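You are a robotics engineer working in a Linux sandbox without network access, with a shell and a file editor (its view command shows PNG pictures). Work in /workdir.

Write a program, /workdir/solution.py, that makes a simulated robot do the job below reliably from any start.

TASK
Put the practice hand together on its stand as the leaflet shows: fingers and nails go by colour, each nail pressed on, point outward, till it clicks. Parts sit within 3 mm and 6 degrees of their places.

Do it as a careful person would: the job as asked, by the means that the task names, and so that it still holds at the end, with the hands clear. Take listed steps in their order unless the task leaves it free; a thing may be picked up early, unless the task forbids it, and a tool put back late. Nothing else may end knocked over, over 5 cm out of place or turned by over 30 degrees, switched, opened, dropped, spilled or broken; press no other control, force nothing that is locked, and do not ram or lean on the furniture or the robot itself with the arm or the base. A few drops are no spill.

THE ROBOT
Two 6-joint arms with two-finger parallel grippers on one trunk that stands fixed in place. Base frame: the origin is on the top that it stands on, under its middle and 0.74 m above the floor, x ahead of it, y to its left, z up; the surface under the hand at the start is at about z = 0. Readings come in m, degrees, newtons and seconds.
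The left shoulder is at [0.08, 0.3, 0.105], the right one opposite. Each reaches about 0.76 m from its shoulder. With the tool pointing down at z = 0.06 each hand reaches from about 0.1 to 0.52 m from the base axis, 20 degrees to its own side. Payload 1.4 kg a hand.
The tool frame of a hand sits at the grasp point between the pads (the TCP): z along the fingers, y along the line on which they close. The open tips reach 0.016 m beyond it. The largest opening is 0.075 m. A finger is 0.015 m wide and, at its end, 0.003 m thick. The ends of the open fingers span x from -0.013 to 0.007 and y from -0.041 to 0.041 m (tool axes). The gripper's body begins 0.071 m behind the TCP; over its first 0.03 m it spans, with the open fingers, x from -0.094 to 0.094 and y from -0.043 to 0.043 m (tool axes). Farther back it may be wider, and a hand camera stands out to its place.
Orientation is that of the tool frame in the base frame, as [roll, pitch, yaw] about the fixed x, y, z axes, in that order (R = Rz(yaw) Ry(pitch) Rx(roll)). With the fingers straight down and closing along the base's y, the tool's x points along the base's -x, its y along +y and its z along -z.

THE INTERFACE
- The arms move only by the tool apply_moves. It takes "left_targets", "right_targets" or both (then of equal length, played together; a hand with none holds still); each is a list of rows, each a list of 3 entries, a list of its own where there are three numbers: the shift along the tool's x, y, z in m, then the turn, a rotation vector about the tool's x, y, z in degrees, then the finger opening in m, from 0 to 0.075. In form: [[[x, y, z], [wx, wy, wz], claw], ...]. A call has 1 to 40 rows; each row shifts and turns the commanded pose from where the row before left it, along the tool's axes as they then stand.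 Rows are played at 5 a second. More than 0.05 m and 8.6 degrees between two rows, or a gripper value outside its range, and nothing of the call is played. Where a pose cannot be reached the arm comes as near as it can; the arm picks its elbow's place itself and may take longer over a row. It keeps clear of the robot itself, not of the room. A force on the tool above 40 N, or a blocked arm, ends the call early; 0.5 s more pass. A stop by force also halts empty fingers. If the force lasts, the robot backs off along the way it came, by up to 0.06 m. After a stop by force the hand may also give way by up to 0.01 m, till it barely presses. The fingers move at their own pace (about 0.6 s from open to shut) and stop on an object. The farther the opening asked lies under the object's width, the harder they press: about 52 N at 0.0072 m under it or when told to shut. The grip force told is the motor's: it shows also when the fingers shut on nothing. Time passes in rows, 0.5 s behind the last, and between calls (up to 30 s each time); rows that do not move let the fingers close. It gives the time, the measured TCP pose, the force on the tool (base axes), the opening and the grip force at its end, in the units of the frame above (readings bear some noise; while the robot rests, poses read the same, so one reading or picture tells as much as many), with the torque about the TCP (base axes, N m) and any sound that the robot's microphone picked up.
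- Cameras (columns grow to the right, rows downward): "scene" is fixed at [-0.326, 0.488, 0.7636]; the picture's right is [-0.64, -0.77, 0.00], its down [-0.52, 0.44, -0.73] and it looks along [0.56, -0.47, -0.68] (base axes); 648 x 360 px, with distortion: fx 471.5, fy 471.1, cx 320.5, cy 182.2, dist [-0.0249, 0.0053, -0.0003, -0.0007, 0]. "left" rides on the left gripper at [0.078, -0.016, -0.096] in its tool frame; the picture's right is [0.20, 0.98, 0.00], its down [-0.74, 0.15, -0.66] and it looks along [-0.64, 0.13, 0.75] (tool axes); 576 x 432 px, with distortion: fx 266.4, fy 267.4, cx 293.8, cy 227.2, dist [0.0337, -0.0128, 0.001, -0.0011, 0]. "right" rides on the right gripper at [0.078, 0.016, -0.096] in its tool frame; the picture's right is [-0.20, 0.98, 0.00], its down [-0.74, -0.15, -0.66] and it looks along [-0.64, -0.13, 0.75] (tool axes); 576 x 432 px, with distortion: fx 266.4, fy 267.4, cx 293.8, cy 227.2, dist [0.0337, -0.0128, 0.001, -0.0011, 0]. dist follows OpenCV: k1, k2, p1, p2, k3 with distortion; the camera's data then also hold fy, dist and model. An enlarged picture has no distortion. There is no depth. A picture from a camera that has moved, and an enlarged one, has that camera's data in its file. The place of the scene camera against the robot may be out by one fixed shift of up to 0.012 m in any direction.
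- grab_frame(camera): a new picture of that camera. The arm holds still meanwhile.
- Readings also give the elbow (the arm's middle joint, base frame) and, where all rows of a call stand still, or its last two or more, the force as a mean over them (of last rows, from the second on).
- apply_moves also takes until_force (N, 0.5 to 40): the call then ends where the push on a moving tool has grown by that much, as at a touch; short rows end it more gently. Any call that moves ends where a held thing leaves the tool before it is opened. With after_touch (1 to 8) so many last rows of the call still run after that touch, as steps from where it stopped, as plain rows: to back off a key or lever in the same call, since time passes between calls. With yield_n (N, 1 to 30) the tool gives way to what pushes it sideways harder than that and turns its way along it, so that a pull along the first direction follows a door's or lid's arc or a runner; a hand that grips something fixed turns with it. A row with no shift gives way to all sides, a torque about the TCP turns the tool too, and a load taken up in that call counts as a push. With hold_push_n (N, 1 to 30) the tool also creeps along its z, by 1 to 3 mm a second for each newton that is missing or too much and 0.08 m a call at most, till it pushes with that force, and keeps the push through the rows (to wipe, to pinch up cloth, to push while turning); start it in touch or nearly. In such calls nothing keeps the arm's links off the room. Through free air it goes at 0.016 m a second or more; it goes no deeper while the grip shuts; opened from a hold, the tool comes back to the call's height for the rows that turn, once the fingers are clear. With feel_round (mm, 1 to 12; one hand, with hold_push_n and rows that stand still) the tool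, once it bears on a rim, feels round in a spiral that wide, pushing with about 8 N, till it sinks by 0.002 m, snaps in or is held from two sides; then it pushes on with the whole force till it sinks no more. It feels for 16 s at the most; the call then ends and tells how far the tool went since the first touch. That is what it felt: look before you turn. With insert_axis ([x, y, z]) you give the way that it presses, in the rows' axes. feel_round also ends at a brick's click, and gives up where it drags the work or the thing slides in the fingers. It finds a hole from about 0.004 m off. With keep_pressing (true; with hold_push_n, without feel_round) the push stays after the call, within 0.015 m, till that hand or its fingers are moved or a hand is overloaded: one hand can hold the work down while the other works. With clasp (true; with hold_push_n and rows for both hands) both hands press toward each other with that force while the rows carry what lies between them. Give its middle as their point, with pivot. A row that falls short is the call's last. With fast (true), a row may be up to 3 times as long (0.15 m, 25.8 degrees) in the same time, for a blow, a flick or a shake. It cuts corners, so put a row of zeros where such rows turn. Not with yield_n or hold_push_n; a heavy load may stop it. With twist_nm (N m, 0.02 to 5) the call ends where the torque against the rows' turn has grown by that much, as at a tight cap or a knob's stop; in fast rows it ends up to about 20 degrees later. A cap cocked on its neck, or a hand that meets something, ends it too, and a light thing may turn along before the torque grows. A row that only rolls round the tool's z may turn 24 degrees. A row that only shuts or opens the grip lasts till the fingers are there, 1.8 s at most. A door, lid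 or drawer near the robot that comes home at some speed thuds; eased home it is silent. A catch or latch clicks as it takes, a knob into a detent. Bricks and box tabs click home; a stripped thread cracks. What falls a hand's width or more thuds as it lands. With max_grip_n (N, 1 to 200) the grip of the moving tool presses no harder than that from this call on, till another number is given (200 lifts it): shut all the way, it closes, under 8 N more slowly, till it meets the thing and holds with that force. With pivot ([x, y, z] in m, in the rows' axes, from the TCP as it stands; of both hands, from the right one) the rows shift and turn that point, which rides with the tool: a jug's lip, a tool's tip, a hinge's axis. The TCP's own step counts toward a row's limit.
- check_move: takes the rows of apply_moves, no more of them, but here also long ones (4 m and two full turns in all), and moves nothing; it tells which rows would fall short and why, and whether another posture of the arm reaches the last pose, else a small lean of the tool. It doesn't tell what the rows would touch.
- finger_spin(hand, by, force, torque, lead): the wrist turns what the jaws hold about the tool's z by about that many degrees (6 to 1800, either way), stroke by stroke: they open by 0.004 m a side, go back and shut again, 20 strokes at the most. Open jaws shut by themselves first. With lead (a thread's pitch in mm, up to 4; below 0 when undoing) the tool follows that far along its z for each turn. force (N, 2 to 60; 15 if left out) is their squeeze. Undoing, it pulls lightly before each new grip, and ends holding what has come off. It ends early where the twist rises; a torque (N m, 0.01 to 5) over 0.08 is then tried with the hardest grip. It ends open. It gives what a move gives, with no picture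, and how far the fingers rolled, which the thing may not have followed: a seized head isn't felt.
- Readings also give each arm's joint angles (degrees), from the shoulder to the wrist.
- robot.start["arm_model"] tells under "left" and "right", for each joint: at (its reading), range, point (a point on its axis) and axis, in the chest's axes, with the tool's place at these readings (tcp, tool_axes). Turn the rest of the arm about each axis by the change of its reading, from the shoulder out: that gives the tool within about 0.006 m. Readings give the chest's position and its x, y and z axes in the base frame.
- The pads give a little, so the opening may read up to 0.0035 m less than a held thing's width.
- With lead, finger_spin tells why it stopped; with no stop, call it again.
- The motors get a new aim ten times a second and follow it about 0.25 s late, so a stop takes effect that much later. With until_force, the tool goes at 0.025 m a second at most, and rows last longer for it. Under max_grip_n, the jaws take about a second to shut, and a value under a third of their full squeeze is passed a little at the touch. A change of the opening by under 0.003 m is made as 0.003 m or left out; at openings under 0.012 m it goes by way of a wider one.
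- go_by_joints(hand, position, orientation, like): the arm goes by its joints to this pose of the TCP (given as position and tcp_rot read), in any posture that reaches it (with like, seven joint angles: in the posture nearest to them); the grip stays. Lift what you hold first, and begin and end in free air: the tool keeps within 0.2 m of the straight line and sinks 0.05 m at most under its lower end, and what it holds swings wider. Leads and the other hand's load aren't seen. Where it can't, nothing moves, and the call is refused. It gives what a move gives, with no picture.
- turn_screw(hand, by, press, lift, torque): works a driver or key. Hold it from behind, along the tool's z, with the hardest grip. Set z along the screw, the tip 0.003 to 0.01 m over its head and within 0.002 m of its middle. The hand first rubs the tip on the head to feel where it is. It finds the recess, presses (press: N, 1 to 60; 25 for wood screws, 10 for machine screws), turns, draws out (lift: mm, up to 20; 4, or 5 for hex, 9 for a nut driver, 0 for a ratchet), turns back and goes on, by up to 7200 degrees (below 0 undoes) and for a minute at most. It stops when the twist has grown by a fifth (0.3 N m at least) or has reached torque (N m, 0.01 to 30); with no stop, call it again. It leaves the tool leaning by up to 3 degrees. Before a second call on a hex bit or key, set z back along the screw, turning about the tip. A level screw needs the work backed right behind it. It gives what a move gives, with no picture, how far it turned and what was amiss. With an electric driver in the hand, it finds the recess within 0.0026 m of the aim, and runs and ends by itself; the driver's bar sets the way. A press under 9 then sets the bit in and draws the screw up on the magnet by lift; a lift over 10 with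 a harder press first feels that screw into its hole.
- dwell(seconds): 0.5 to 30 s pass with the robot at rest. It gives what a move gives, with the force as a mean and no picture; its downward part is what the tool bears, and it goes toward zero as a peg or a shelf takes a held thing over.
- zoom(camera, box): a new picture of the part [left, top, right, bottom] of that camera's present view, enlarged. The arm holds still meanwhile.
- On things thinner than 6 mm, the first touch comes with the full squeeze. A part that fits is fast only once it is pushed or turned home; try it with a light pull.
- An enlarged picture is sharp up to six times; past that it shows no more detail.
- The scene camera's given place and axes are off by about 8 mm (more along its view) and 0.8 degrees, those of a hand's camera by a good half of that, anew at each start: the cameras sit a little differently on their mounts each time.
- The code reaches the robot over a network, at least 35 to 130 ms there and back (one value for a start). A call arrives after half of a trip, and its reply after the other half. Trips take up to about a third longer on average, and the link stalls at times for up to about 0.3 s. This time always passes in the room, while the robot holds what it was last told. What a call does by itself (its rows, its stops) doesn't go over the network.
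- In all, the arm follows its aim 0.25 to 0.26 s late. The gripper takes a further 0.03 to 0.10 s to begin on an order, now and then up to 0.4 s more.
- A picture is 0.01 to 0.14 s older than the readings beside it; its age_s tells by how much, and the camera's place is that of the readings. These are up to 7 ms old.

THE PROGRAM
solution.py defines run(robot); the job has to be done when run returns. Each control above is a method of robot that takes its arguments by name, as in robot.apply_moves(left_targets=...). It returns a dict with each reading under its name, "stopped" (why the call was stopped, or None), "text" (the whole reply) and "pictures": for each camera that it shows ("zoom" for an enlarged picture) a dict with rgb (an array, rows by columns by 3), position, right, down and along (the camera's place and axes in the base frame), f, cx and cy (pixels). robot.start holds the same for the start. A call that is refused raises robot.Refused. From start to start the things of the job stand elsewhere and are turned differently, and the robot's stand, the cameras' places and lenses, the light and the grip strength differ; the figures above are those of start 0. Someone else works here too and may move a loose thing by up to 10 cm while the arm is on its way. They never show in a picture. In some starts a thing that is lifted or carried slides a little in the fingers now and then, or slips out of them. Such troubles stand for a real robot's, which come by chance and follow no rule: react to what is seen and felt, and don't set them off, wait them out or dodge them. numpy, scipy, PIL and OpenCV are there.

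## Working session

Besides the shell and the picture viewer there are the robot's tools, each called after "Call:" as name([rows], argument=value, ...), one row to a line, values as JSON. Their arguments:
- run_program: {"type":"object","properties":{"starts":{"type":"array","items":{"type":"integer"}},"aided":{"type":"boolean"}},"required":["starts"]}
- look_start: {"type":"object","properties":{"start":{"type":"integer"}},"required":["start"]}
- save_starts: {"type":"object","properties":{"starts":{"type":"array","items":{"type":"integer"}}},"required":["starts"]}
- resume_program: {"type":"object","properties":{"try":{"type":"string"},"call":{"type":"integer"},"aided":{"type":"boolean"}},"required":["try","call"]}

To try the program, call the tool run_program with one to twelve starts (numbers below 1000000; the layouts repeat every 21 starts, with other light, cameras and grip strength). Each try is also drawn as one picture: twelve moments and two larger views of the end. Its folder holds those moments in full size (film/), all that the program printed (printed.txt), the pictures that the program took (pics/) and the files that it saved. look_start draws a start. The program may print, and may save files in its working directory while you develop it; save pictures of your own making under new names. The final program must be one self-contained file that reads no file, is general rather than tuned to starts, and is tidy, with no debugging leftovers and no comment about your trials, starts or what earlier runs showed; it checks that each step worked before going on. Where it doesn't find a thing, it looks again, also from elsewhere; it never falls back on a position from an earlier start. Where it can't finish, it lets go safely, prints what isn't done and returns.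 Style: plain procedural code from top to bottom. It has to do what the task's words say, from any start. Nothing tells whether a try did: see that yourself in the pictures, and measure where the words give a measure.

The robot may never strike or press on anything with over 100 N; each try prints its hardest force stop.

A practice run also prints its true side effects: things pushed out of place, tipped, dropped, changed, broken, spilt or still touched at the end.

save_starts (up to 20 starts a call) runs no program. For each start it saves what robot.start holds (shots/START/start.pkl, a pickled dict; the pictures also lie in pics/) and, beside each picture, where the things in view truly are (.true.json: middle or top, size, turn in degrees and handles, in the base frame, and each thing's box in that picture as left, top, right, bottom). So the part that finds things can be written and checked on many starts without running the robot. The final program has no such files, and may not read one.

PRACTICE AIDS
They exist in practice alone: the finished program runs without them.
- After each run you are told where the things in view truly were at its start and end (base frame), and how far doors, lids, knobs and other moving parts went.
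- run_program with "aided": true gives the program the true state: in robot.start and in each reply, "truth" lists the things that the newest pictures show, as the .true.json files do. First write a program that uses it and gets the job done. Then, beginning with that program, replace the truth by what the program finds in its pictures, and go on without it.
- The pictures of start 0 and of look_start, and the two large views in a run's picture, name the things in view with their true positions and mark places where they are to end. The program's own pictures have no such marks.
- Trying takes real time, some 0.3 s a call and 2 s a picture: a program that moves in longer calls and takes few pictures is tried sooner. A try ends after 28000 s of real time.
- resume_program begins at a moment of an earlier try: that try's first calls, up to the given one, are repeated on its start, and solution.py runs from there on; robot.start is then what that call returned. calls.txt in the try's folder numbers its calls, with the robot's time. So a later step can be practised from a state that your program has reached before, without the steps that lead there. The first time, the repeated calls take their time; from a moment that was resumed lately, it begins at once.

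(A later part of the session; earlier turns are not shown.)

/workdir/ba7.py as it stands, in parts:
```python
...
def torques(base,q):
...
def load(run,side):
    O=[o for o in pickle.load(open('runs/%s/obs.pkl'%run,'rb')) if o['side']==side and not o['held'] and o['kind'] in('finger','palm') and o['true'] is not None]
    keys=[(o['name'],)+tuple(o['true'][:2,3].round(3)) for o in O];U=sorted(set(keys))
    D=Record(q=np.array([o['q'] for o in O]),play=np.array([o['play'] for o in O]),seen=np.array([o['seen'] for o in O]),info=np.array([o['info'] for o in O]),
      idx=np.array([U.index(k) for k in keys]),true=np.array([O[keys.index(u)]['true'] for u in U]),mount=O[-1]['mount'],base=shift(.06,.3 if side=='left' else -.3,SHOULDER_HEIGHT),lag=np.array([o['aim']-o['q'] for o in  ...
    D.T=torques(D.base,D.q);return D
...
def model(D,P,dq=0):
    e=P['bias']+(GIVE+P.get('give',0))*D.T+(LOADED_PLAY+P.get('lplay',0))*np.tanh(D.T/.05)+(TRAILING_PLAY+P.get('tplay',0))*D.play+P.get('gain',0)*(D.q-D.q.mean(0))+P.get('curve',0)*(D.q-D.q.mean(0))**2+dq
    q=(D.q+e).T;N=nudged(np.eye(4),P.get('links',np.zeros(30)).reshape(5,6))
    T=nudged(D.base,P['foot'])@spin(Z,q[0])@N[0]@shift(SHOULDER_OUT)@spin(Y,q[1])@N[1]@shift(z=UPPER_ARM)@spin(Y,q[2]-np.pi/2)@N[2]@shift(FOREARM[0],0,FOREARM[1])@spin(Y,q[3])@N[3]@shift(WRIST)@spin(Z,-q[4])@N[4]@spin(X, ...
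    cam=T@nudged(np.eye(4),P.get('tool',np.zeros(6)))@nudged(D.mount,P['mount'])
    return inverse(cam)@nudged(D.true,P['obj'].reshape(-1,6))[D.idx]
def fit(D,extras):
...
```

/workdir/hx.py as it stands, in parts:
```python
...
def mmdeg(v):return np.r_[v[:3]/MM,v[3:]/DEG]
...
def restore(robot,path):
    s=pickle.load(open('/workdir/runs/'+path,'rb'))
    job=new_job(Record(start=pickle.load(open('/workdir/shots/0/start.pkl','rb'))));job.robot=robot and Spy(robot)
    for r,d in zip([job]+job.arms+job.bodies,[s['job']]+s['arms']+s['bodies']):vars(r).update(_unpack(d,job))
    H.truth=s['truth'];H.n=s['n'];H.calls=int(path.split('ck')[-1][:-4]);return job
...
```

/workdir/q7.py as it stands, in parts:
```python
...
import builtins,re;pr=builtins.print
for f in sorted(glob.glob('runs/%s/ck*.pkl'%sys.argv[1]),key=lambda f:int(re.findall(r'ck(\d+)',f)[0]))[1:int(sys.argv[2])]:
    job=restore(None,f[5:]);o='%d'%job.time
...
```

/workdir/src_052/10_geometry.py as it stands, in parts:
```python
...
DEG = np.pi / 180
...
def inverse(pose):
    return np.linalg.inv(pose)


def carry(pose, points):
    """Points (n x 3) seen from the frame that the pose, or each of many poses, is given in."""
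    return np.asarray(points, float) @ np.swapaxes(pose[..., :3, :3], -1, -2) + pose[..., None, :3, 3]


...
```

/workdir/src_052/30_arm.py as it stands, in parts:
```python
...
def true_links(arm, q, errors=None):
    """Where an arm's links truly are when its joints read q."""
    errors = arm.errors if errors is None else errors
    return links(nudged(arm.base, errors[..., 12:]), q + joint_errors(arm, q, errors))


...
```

```bash
cd /workdir && cat > q8.py <<'E'
from hx import *
import builtins,re;pr=builtins.print
for s in sys.argv[1:]:
  for f in sorted(glob.glob('runs/%s/ck*.pkl'%s),key=lambda f:int(re.findall(r'ck(\d+)',f)[0]))[0:7:2]:
    job=restore(None,f[5:]);o='%s %d'%(s[-3:],job.time)
    for a in job.arms:
        sw,le,_,el,wr,ne,ro=a.angles;m=-np.sign(a.foot[1]);told=np.array([m*sw,le,el,wr,m*(ne-90),m*ro])
        o+=' %s q%s told-q%s foot%s'%(a.side[0],(a.q/DEG).round().astype(int).tolist(),(told-a.q/DEG).round(1).tolist(),(a.errors[12:15]*1000).round().astype(int).tolist())
    pr(o.replace(',',''))
E
python3 q8.py 052_start490 052_start519 052_start505 052_start492 052_start520
```

```text
490 155 l q[25 -10 48 80 0 0] told-q[0.0 -0.0 0.0 -0.1 -0.0 -0.0] foot[-9 0 -1] r q[71 49 46 84 33 104] told-q[-0.0 0.1 -0.0 -0.1 0.0 -0.0] foot[21 5 -7]
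490 445 l q[25 -11 48 79 0 0] told-q[-0.0 -0.1 0.0 -0.0 -0.1 -0.0] foot[-9 0 -1] r q[29 43 59 79 1 59] told-q[-0.0 0.0 -0.0 -0.0 -0.1 0.1] foot[21 5 -6]
490 600 l q[-35 46 58 61 9 52] told-q[-0.1 -0.1 0.0 0.0 -0.1 -0.0] foot[-9 0 -1] r q[-25 -11 49 80 0 0] told-q[0.0 -0.0 0.0 0.0 0.0 0.0] foot[21 5 -7]
490 1188 l q[25 -10 47 80 0 0] told-q[-0.0 0.0 0.0 -0.0 -0.0 -0.1] foot[-9 1 -1] r q[27 55 33 63 -14 -24] told-q[-0.1 0.1 -0.0 -0.0 -0.1 -0.0] foot[21 5 -7]
519 116 l q[25 -9 47 81 0 0] told-q[0.0 0.1 -0.1 -0.0 0.1 -0.0] foot[-4 2 0] r q[73 2 109 67 27 41] told-q[-0.1 -0.1 0.0 -0.1 0.1 -0.2] foot[0 -1 -3]
519 377 l q[26 -9 45 81 0 0] told-q[-0.0 -0.0 0.1 0.0 -0.1 -0.0] foot[-4 2 -1] r q[49 27 96 49 27 -111] told-q[-0.2 0.1 -0.1 -0.1 -0.1 -0.2] foot[0 -2 -3]
519 500 l q[25 -10 48 80 0 0] told-q[0.0 0.0 -0.0 -0.0 0.0 0.0] foot[-4 2 -1] r q[40 46 53 60 -7 -62] told-q[-0.2 0.1 -0.1 -0.1 -0.2 -0.0] foot[0 -1 -3]
519 754 l q[25 -9 47 80 0 0] told-q[-0.0 -0.0 0.0 0.0 -0.1 0.0] foot[-4 2 -1] r q[33 58 35 62 -8 -33] told-q[-0.1 0.0 -0.0 -0.1 -0.1 -0.0] foot[0 -1 -3]
505 130 l q[25 -10 48 80 0 0] told-q[0.0 0.0 0.0 -0.0 0.1 -0.0] foot[-9 -2 1] r q[33 -16 137 68 -62 -96] told-q[-0.0 -0.3 0.2 0.2 -0.2 -0.0] foot[5 1 -2]
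505 505 l q[25 -10 48 80 -1 0] told-q[0.0 -0.0 0.0 0.0 0.0 0.1] foot[-10 -1 1] r q[31 39 65 68 19 50] told-q[-0.0 0.1 -0.0 -0.0 -0.0 0.0] foot[5 1 -2]
505 630 l q[-30 50 48 63 20 43] told-q[-0.0 0.2 -0.1 -0.0 0.0 -0.0] foot[-10 -1 1] r q[-24 -10 48 80 0 0] told-q[0.0 -0.0 0.0 0.0 0.0 0.1] foot[5 1 -2]
505 802 l q[24 -12 50 79 -1 0] told-q[0.0 -0.0 0.1 -0.0 -0.0 -0.0] foot[-10 -1 1] r q[30 57 34 61 -8 -36] told-q[-0.0 -0.1 0.1 0.0 -0.1 0.1] foot[5 1 -2]
492 225 l q[25 -9 47 80 1 0] told-q[-0.1 -0.0 0.1 -0.0 -0.0 -0.0] foot[-1 -1 1] r q[83 25 75 73 -16 107] told-q[0.1 -0.0 -0.0 -0.0 0.0 0.0] foot[0 2 -4]
492 464 l q[25 -10 47 80 0 0] told-q[0.0 -0.0 -0.0 0.0 -0.0 -0.1] foot[-1 -1 2] r q[51 48 51 62 -11 44] told-q[-0.0 -0.0 0.0 0.0 -0.1 -0.0] foot[1 2 -3]
492 642 l q[-18 18 99 71 -3 32] told-q[-0.1 0.1 0.0 -0.1 0.1 -0.1] foot[-1 -1 0] r q[-24 -10 48 80 1 0] told-q[0.0 -0.0 -0.1 -0.0 -0.0 0.0] foot[1 2 -3]
492 740 l q[-13 21 95 66 2 72] told-q[-0.1 0.0 -0.0 0.0 0.0 -0.0] foot[-1 -1 0] r q[-24 -10 48 80 1 0] told-q[0.0 -0.0 -0.1 -0.0 -0.0 0.0] foot[1 2 -3]
520 110 l q[25 -10 47 80 -1 0] told-q[0.0 -0.0 0.1 -0.0 -0.0 -0.0] foot[7 2 -1] r q[65 41 57 77 9 88] told-q[-0.1 0.0 -0.0 0.1 -0.1 -0.1] foot[-11 -2 -4]
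520 541 l q[25 -9 46 80 0 0] told-q[-0.0 -0.0 0.0 0.0 -0.0 0.0] foot[7 2 -2] r q[49 34 84 60 28 -107] told-q[-0.1 -0.2 0.2 -0.1 0.0 -0.0] foot[-10 -2 -1]
520 632 l q[-31 49 46 72 13 52] told-q[0.0 0.0 0.0 0.0 -0.1 0.0] foot[7 2 -2] r q[-26 -10 49 80 -1 0] told-q[0.1 0.0 -0.0 -0.0 -0.0 -0.0] foot[-11 -2 -1]
520 865 l q[25 -10 47 80 0 0] told-q[0.0 -0.1 0.0 -0.0 0.0 0.0] foot[7 2 -2] r q[28 58 35 58 -20 -28] told-q[0.1 0.0 0.1 -0.0 0.1 0.0] foot[-11 -2 -1]
```

```bash
cd /workdir && cat > q9.py <<'E'
from ba7 import *
job=restore(None,'052_start490/ck314.pkl');a=job.arms[1];a.play=np.zeros(6);a.errors[6:12]=0
D=load('053_start490','right');pr('q range',np.percentile(D.q/DEG,[0,10,50,90,100],axis=0).T.round().tolist())
Q=np.array([[40.6,50.2,39.9,70.8,-3.5,-52.4],[39.7,48.4,47.9,74.5,-10.5,-70.7],[39,38.2,54.1,75.1,-14.8,-79.7],[17.8,32.2,56.9,68.3,-13.3,-.5],[22,41.9,51,78.5,-7.9,42.6],[29,43,59,79,1,59]])*DEG
pr('filter',(a.errors[:6]/DEG).round(2).tolist(),mmdeg(a.errors[12:]).round(2).tolist())
for ex in([],['give','lplay','tplay'],['gain'],['links']):
    f=fit(D,ex);pr(ex,(f.P['bias']/DEG).round(2).tolist(),mmdeg(f.P['foot']).round(2).tolist(),'obj',(f.P['obj'].reshape(-1,6)[:,:3]*1000).round(1).tolist(),(f.P.get('gain',np.zeros(1))*100).round(1))
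    E=Record(**vars(D));E.q=np.vstack([Q,D.q]);E.T=torques(E.base,E.q);E.play=0*E.q;E.idx=np.zeros(len(E.q),int);P=dict(f.P);P['obj']=np.zeros(6);E.true=np.eye(4)[None]
    cams=inverse(model(E,P))[:len(Q)];mine=true_links(a,Q)[-1]@a.camera.pose
    pr('   ',((carry(mine,[(0,0,.17)])-carry(cams,[(0,0,.17)]))[:,0]*1000).round(1).tolist())
E
python3 q9.py | tr -d ,
```

```text
q range [[18.0 38.0 69.0 79.0 86.0] [-8.0 -6.0 21.0 37.0 42.0] [56.0 68.0 89.0 122.0 130.0] [12.0 16.0 62.0 75.0 82.0] [-50.0 -43.0 -12.0 35.0 43.0] [-113.0 -93.0 41.0 105.0 111.0]]
filter [0.32 0.37 0.14 4.75 2.3 -0.45] [21.11 5.0 -6.55 0.37 -0.92 0.0]
[] [0.15 0.09 0.73 4.25 2.21 -0.47] [20.25 4.72 -4.15 0.11 -1.1 0.0] obj [[0.2 0.0 -0.1] [0.0 0.0 -0.0] [0.1 0.1 0.0] [-0.7 0.1 -0.0] [0.4 -0.9 0.0] [-0.3 -0.6 0.2]] [0.]
    [[-0.1 0.8 -1.7] [0.1 1.0 -1.6] [0.4 0.7 -1.5] [0.1 0.7 -2.5] [-0.2 1.1 -2.1] [-0.2 1.5 -1.7]]
['give' 'lplay' 'tplay'] [0.22 0.25 0.3 4.24 2.23 -0.39] [20.44 4.1 -3.57 0.08 -1.05 -0.0] obj [[0.4 -0.0 -0.1] [-0.0 0.2 -0.0] [0.2 0.1 0.0] [-0.6 0.1 -0.0] [0.1 -1.1 0.0] [-0.3 -0.5 0.1]] [0.]
    [[-0.4 0.6 -1.4] [0.1 0.8 -1.3] [0.2 0.5 -1.2] [-0.3 0.5 -2.2] [-0.4 1.0 -1.9] [-0.3 1.7 -1.6]]
['gain'] [0.15 0.43 0.5 4.1 2.21 -0.44] [19.56 3.44 -3.59 0.08 -1.07 0.0] obj [[0.3 -0.1 -0.1] [-0.0 0.1 -0.0] [0.3 0.2 0.0] [-0.7 0.2 -0.1] [0.2 -0.8 0.1] [-0.3 -0.7 0.2]] [-0.3 -0.6 -0.1  0.2  0.3  0. ]
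    [[0.1 1.0 -2.1] [0.2 1.2 -1.8] [0.4 0.9 -1.4] [-0.0 0.6 -2.4] [-0.3 1.2 -2.2] [-0.3 1.5 -1.7]]
['links'] [0.05 0.17 0.46 4.04 2.02 -0.41] [20.77 4.15 -2.74 0.21 -1.11 -0.0] obj [[0.3 -0.0 -0.1] [-0.1 0.1 -0.0] [0.1 0.2 -0.0] [-0.7 0.1 -0.1] [0.2 -1.0 0.1] [-0.1 -0.5 0.2]] [0.]
    [[-0.8 1.1 -1.6] [-0.6 1.3 -1.5] [-0.2 0.7 -1.5] [-0.4 0.5 -2.1] [-0.6 1.2 -1.9] [-0.5 1.6 -1.6]]
```

```bash
cd /workdir && ls && wc -l src/*.py && cat src/85*.py
```

```text
__pycache__
ba1.py
ba2.py
ba3.py
ba4.py
ba5.py
ba6.py
ba7.py
build.py
cal1.py
cal2.py
col1.py
core.py
dev.py
e.py
e1.py
e2.py
ed.py
ex.py
f1.py
f2.py
g1.py
g2.py
hl1.py
hx.py
k1.py
k2.py
k3.py
k4.py
k5.py
k6.py
kin.py
lab.py
lf1.py
lf2.py
lf3.py
lf4.py
lg.sh
ls2.py
ls_truth.py
m_fing.py
m_nail.py
m_nail2.py
m_palm.py
m_palm2.py
m_stand.py
mock.py
mont.py
n1.py
n2.py
n3.py
n4.py
n5.py
n6.py
n7.py
o1.py
o10.py
o11.py
o12.py
o2.py
o3.py
o4.py
o5.py
o6.py
o7.py
o8.py
o9.py
off.py
p1.py
p2.py
p3.py
p4.py
p5.py
p6.py
p7.py
p8.py
p9.py
pics
pr1.py
pre.sh
q1.py
q2.py
q3.py
q4.py
q5.py
q6.py
q7.py
q8.py
q9.py
r2.py
r_fing.py
refine.py
release.py
release_1.py
release_2.py
rp1.py
runs
shots
sl.sh
sol_chain.py
sol_dev.py
sol_keep.py
sol_nails.py
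sol_palm.py
solution.py
src
src_033
src_037
src_040
src_041
src_042
src_049
src_052
src_old1
src_old2
src_old3
st.sh
start0
sv1.py
t1.py
t10.py
t11.py
t2.py
t3.py
t4.py
t5.py
t6.py
t7.py
t8.py
t9.py
v
   137 src/10_geometry.py
   222 src/20_shapes.py
   100 src/30_arm.py
   125 src/40_filter.py
   278 src/50_seeing.py
   219 src/60_moving.py
   190 src/70_room.py
   125 src/74_spotting.py
   321 src/75_finding.py
   146 src/80_planning.py
   311 src/85_handling.py
   189 src/86_helping.py
    55 src/90_job.py
   185 src/95_run.py
  2603 total


# ---------------------------------------------------------------- handling

def reaches(arm, tool):
    return joint_room(readings_for(arm, tool)) > -JOINT_RESERVE / 2


def above(arm, tool, height):
    """A pose straight above a tool pose, or one drawn back from there where the arm cannot reach that."""
    ways = [raised(tool @ shift(z=-share * height), (1 - 0.7 * share) * height) for share in (0, 0.35, 0.7, 1)]
    return next((way for way in ways if reaches(arm, way)), tool)


def come_over(job, arm, body, tool):
    """Travel to above a tool pose for a part."""
    park(job, other_arm(job, arm))
    arm.tried = tool
    low = above(arm, tool, HANDLING[body.kind].rise)
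    travel(job, arm, path_through(arm, [above(arm, low, 0.025)])[0])


def rise(job, arm, height):
    """Lift the tool straight, or by shoulder and elbow where a joint's limit forbids that."""
    tools = line_between(tool_pose(arm), above(arm, tool_pose(arm), height), 0.008)
    path = readings_for(arm, tools)
    if len(path) < 2 or joint_room(path).min() < -JOINT_RESERVE:
        slopes = point_slopes(arm, TIP)[Z] * (0, 1, 1, 0, 0, 0)
        path = np.linspace(arm.q, np.clip(arm.q + height * slopes / (slopes @ slopes), JOINT_LOW, JOINT_HIGH), 6)[1:]
    follow(job, arm, path)


def expect(job, arm, body):
    """Look at a thing that the next move depends on, if it should show."""
    if len(marks_in_view(job, arm.camera, body).points) < 12 or look_at(job, arm.camera, body):
        return
    loosen(job, body, spread(4, 4, 1, 1, 1, 2))
    if not look_at(job, arm.camera, body, least_match=0.7):
        body.seen = False
        raise Setback(f"the {body.name} is not where it was")


def check_load(job, arm):
    """Measure how a part lies in the jaws, where it may have slid or swung. If that fails, it is to be put down."""
    body = arm.load
    for slide in (1, 4):
        loosen(job, body, slide * spread(0.8, 0.05, 0.8, 0.6, 3, 0.3), PAD)
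        if look_at(job, arm.camera, body, least_match=0.45 + 0.06 * slide):
            return True
    arm.misses += 50
    return False


def shut_on(job, arm, body, least, most, squeeze):
    """Shut the jaws on a part, and see that they stop within a range of openings."""
    arm.gape = arm.grip
    set_opening(job, arm, 0.0, squeeze)
    say('shut', arm.opening * 1000, tr(body))
    if not least < arm.opening < most:
        body.seen = False
        raise Setback(f"the jaws missed the {body.name}")
    arm.width, arm.misses, body.seated, body.clicked = arm.opening, 0, False, False
    attach(job, body, arm, spread(0.8, 0.5, 0.8, 6, 3, 3))


def square_up(body, site):
    """Take in that the pads have turned and shifted a part until a site of it lies evenly between them."""
    across = (body.pose @ site)[:3, Y]
    turn = np.cross(across, (0, np.sign(across[Y]), 0))
    body.pose = nudged(shift(*PAD), np.r_[0, 0, 0, turn]) @ shift(*-PAD) @ body.pose
    body.pose = shift(y=-(body.pose @ site)[Y, 3]) @ body.pose


def take_hold(job, arm, body, width):
    """Take a part across its middle, where it is about so wide."""
    shut_on(job, arm, body, 0.7 * width - 2 * MM, width + 4 * MM, HANDLING[body.kind].squeeze)
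    middle = carry(inverse(body.pose), [PAD])[0] * (0, 1, 0) + middle_of(body) * (0, 0, 1)
    body.pose = shift(y=-carry(body.pose, [middle])[0, Y]) @ body.pose
    if body.kind == "palm":
        square_up(body, shift(*middle) @ spin(Z, np.pi / 2))
        body.shape = palm_shape(arm.opening / MM)


def reach_down(job, arm, body, grasp, opening, short):
    """Bring the jaws by eye to a pose in a part's frame. Over a short last stretch they may touch it."""
    arm.grip, job.handled = opening, job.handled + 1
    come_over(job, arm, body, body.pose @ grasp)
    expect(job, arm, body)
    glide(job, arm, above(arm, body.pose @ grasp, HANDLING[body.kind].rise))
    look_at(job, arm.camera, body)
    glide(job, arm, raised(body.pose @ grasp, short + MM), 0.006)
    home_in(job, arm, PAD, carry(body.pose @ grasp, [PAD])[0], 0.5 * MM if short or body.kind == "nail" else MM, short)
    if short:
        sink(job, arm, short)


def pick(job, arm, body, grasp, width):
    reach_down(job, arm, body, grasp, opening_for(width), 0)
    take_hold(job, arm, body, width)
    rise(job, arm, HANDLING[body.kind].rise)
    check_load(job, arm)


def let_go(job, arm):
    """Open the jaws, rise clear of the part and see how it lies."""
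    body = arm.load
    set_opening(job, arm, min(arm.width + (0.02 if body.kind == "palm" else 0.009), arm.gape))
    detach(job, arm, np.zeros(6))
    loosen(job, body, spread(1, 1, 2, 4, 4, 3), spot_at(arm, PAD))
    review(job, arm, body)


def review(job, arm, body):
    """Rise clear of a part that was worked on, and look at it."""
    rise(job, arm, HANDLING[body.kind].rise)
    set_opening(job, arm, max(arm.grip, 0.05))
    body.seen = look_at(job, arm.camera, body, least_match=0.75 if body.kind == "nail" else 0.55)
    if body.seen:
        body.seated = in_seat(body)
        say('review', body.name, mmdeg(offset_of(body)), toff(body))
        settle(job, body)


def put_down(job, arm, spot):
    """Put the load down at a pose, unless it swings so far on the way that another has to be chosen."""
    body, held = arm.load, arm.load.pose
    come_over(job, arm, body, spot @ inverse(held))
    check_load(job, arm)
    if length(step_between(held, body.pose)[3:]) < 10 * DEG:
        glide(job, arm, raised(spot @ inverse(body.pose), 0.015))
        lower_load(job, arm)


def lower_load(job, arm):
    """Set the load down on whatever lies straight below it."""
    def room_below():
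        points = np.vstack([corners_of(arm.load), carry(tool_pose(arm), jaw_points(arm.opening))])
        return (points[:, Z] - heights[cells_of(points, FINE)]).min()

    heights = survey_room(job).heights
    glide(job, arm, raised(tool_pose(arm), 4 * MM - room_below()), 0.006)
    sink(job, arm, room_below() + MM)
    let_go(job, arm)


def share_in_view(job, arm, q, body):
    """What share of a body's marks, the sharp ones counting most, an arm's camera would see at joint angles."""
    present, arm.q = arm.q, q
    line = marks_in_view(job, arm.camera, body)
    arm.q = present
    return np.sum(line.noise ** -2.0) / sum(part.count * part.noise ** -2 for part in body.shape.marks)


def approach_seat(job, arm, seat):
    """Come over a seat, on the way looking at its parent from a place where the load does not hide it."""
    body = arm.load
    park(job, other_arm(job, arm))
    loosen(job, body.parent, spread(0.7, 0.7, 0, 0, 0, 0.4))
    steps = job.random.uniform(-1, 1, (400, 6)) * spread(110, 110, 20, 15, 15, 20) * np.linspace(0, 1, 400)[:, None] ** 0.6
    q = readings_for(arm, raised(nudged(place_of(body.parent) @ seat @ inverse(body.pose), steps), 0.05))
    usable = joint_room(q) > 0
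    usable[usable] = travel_gaps(job, survey_room(job), arm, q[usable])[0] > 0.012
    tried = np.flatnonzero(usable)[::usable.sum() // 50 + 1]
    if len(tried):
        shares = np.array([share_in_view(job, arm, q[k], body.parent) for k in tried])
        best = tried[np.argmax(np.sqrt(np.minimum(shares, 0.5)) - 2 * length(steps[tried, :3]) - 0.2 * length(steps[tried, 3:]))]
        say('peek', body.name, '%.2f' % shares[0], 'best %.0f' % (1000 * length(steps[best, :3])), '%.2f' % shares[tried == best][0])
        travel(job, arm, q[best])
        expect(job, arm, body.parent)
    come_over(job, arm, body, place_of(body.parent) @ seat @ inverse(body.pose))


def aim_at_seat(job, arm, seat, retry):
    """Bring the held part from above its parent to just over a seat on it, by eye. A miss may have moved the parent."""
    body = arm.load
    handling = HANDLING[body.kind]

    def goal():
        return place_of(body.parent) @ seat

    glide(job, arm, raised(goal() @ inverse(body.pose), handling.rise))
    if not check_load(job, arm):
        raise Setback(f"the {body.name} has shifted in the jaws")
    if retry:
        expect(job, arm, body.parent)
    else:
        look_at(job, arm.camera, body.parent)
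    glide(job, arm, raised(goal() @ inverse(body.pose), handling.hover + MM), 0.006)
    for again in (True, False):
        key, drop = carry(body.pose, [handling.key])[0], 3.5 * MM
        home_in(job, arm, key, carry(raised(goal(), handling.hover - drop), [handling.key])[0], 0.25 * MM, drop)
        if again:
            look_at(job, arm.camera, body.parent)
    return key


def offset_of(body):
    """How far a part is shifted and turned from its seat, in the seat's axes."""
    key = shift(*HANDLING[body.kind].key)
    return step_between(key, inverse(seat_of(body)) @ place_of(body) @ key)


def in_seat(body):
    if body.parent is None or body.parent.pose is None:
        return False
    offset = offset_of(body)
    highest = 5 * MM if body.kind == "nail" and not body.clicked else 6.5 * MM
    return length(offset[:2]) < 4 * MM and offset[Z] < highest and length(offset[3:5]) < 14 * DEG


def caught(body):
    """Whether a finger's ball is so deep in its socket that lifting it could take the palm along."""
    offset = offset_of(body)
    return body.kind == "finger" and length(offset[:2]) < 9 * MM and offset[Z] < 8 * MM and length(offset[3:5]) < 25 * DEG


def set_in(job, arm, seat):
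    """Lower the held palm onto its pins, or the held finger into its socket; where it sticks, try a little aside."""
    body = arm.load
    inward = 0.7 * (body.kind == "finger")
    for retry, (across, along) in enumerate(((0, 0), (0, -1.8), (0, 1.8), (1.8, 0), (-1.8, 0), (0, -3.6))):
        key = aim_at_seat(job, arm, seat @ shift(across * MM, (along - inward) * MM), retry)
        sink(job, arm, 8 * MM)
        glide(job, arm, raised(place_of(body.parent) @ seat @ inverse(body.pose), -MM), 0.003, free=False)
        press(job, arm, key, (3, 6))
        if body.kind == "finger":
            loosen(job, body, spread(1, 0.1, 1, 1, 5, 1), PAD)
            look_at(job, arm.camera, body)
        say('set in', across, along, mmdeg(offset_of(body)), toff(body))
        if offset_of(body)[Z] < 8 * MM:
            let_go(job, arm)
            return
        loosen(job, body.parent, spread(1, 1, 0, 0, 0, 0.5))
        glide(job, arm, raised(place_of(body.parent) @ seat @ inverse(body.pose), HANDLING[body.kind].rise), 0.006, free=False)
    raise Setback(f"the {body.name} did not go in")


def press_on(job, arm, seat):
    """Press the held nail's tab into its finger's slot, trying a little to each side if it stands on the rim."""
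    body = arm.load
    for retry, (across, along) in enumerate(((0, 0), (0, 0), (0.7, 0), (-0.7, 0), (0, 0.8), (0, -0.8))):
        key = aim_at_seat(job, arm, shift(across * MM, along * MM) @ seat, retry)
        sink(job, arm, offset_of(body)[Z] - TAB_DEPTH * MM + MM)
        say('before', mmdeg(offset_of(body)), toff(body))
        if length(offset_of(body)[:2]) > 1.3 * MM + np.hypot(across, along) * MM and not body.clicked:
            continue
        press(job, arm, key, (3, 6, 10, 14, 18, 22))
        say('pressed', across, along, body.clicked, mmdeg(offset_of(body)), toff(body))
        if not body.clicked and in_seat(body) and offset_of(body)[Z] < 4.3 * MM:
            press(job, arm, key, (10, 20, 26, 30, 34))
            say('harder', body.clicked, mmdeg(offset_of(body)), toff(body))
        if body.clicked or in_seat(body) and offset_of(body)[Z] < 4.3 * MM:
            let_go(job, arm)
            return
        loosen(job, body.parent, spread(0.2, 0.2, 0.1, 0.3, 0.3, 0.5))
    raise Setback(f"the {body.name} did not go in")


def press_home(job, body):
    """Push a nail that stands in its slot down until it clicks, with the shut jaws right over its tab.

    Their end keeps the nail level where it lies flat along the nail's back; else a corner has to do.
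    """
    turns, tilts, leans = combinations((-90, 90), np.arange(-45, 46, 9), np.arange(-32, 33, 4))
    tools = spin(Z, turns * DEG) @ spin(X, leans * DEG) @ DOWN @ spin(Y, tilts * DEG)
    ends = carry(tools, TIP + np.c_[1.1 + 5.5 * np.sign(-tilts), 1.5 * np.sign(-leans), 0 * tilts][:, None] * MM)[:, 0]
    tools = shift(0, TAB_MIDDLE * MM, NAIL_TOP * MM) @ spin(X, -1.5 * DEG) @ shift(*-ends.T) @ tools
    room, costs = survey_room(job, [body]), 3 * (tilts != 0) + (tilts / 30) ** 2 + (leans / 20) ** 2
    costs = [costs + strain(room, arm, body, seat_of(body) @ tools, JOINT_RESERVE / 2, shut=True) for arm in job.arms]
    arm, tool = cheapest(job, np.array(costs), tools)
    say('press_home', arm.side, euler(tool))
    body.pose = nudged(body.pose, step_between(body.pose, seat_of(body)) * (0, 0, 0, 1, 1, 1))
    reach_down(job, arm, body, raised(tool, -MM), 0.0, 4 * MM)
    press(job, arm, TIP, (2, 5, 10, 15, 20, 24, 28, 32, 35))
    loosen(job, body, spread(0.5, 0.5, 3, 3, 3, 1))
    loosen(job, body.parent, spread(0.2, 0.2, 0.1, 0.3, 0.3, 1))
    review(job, arm, body)


def straighten(job, body):
    """Swivel a finger in its socket until it lies and points the way it should."""
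    body.nudges += 1
    grasps, room = grasps_of(body), survey_room(job, family_of(job, body))
    costs = [seat_costs(room, arm, body, grasps.tools, JOINT_RESERVE / 2)[2] + grasps.costs for arm in job.arms]
    arm, grasp = cheapest(job, np.array(costs), grasps.tools)
    reach_down(job, arm, body, grasp, opening_for(HANDLING["finger"].width), 0)
    look_at(job, arm.camera, body.parent)
    take_hold(job, arm, body, HANDLING["finger"].width)
    check_load(job, arm)
    glide(job, arm, seat_of(body) @ inverse(body.pose), 0.003, free=False)
    home_in(job, arm, PAD, carry(seat_of(body) @ inverse(body.pose), [PAD])[0], 0.5 * MM)
    let_go(job, arm)


def deliver(job, plan, arm):
    """Seat the held part, or else put it down where a better grasp can take it."""
    body = arm.load
    grasp = inverse(body.pose)
    seating = seat_costs(plan.seat_room, arm, body, grasp[None], JOINT_RESERVE / 2)[:, 0]
    spots, resting = ways_down(plan, body)
    resting += strain(plan.room, arm, body, spots @ grasp, JOINT_RESERVE / 2) + 2 * length(spots[:, :3, 3] - place_of(body)[:3, 3])
    say('deliver', euler(grasp), 'seat', seating.min().round(1), 'rest', resting.min().round(1), euler(spots[resting.argmin()])[[0, 1, 4, 5]])
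    if not np.isfinite(min(seating.min() + arm.misses, resting.min())):
        lower_load(job, arm)
    elif resting.min() < seating.min() + 2 * arm.misses:
        put_down(job, arm, spots[resting.argmin()])
    else:
        seat = seats_for(body)[0][seating.argmin()]
        arm.misses += 1
        approach_seat(job, arm, seat)
        (press_on if body.kind == "nail" else set_in)(job, arm, seat)
```

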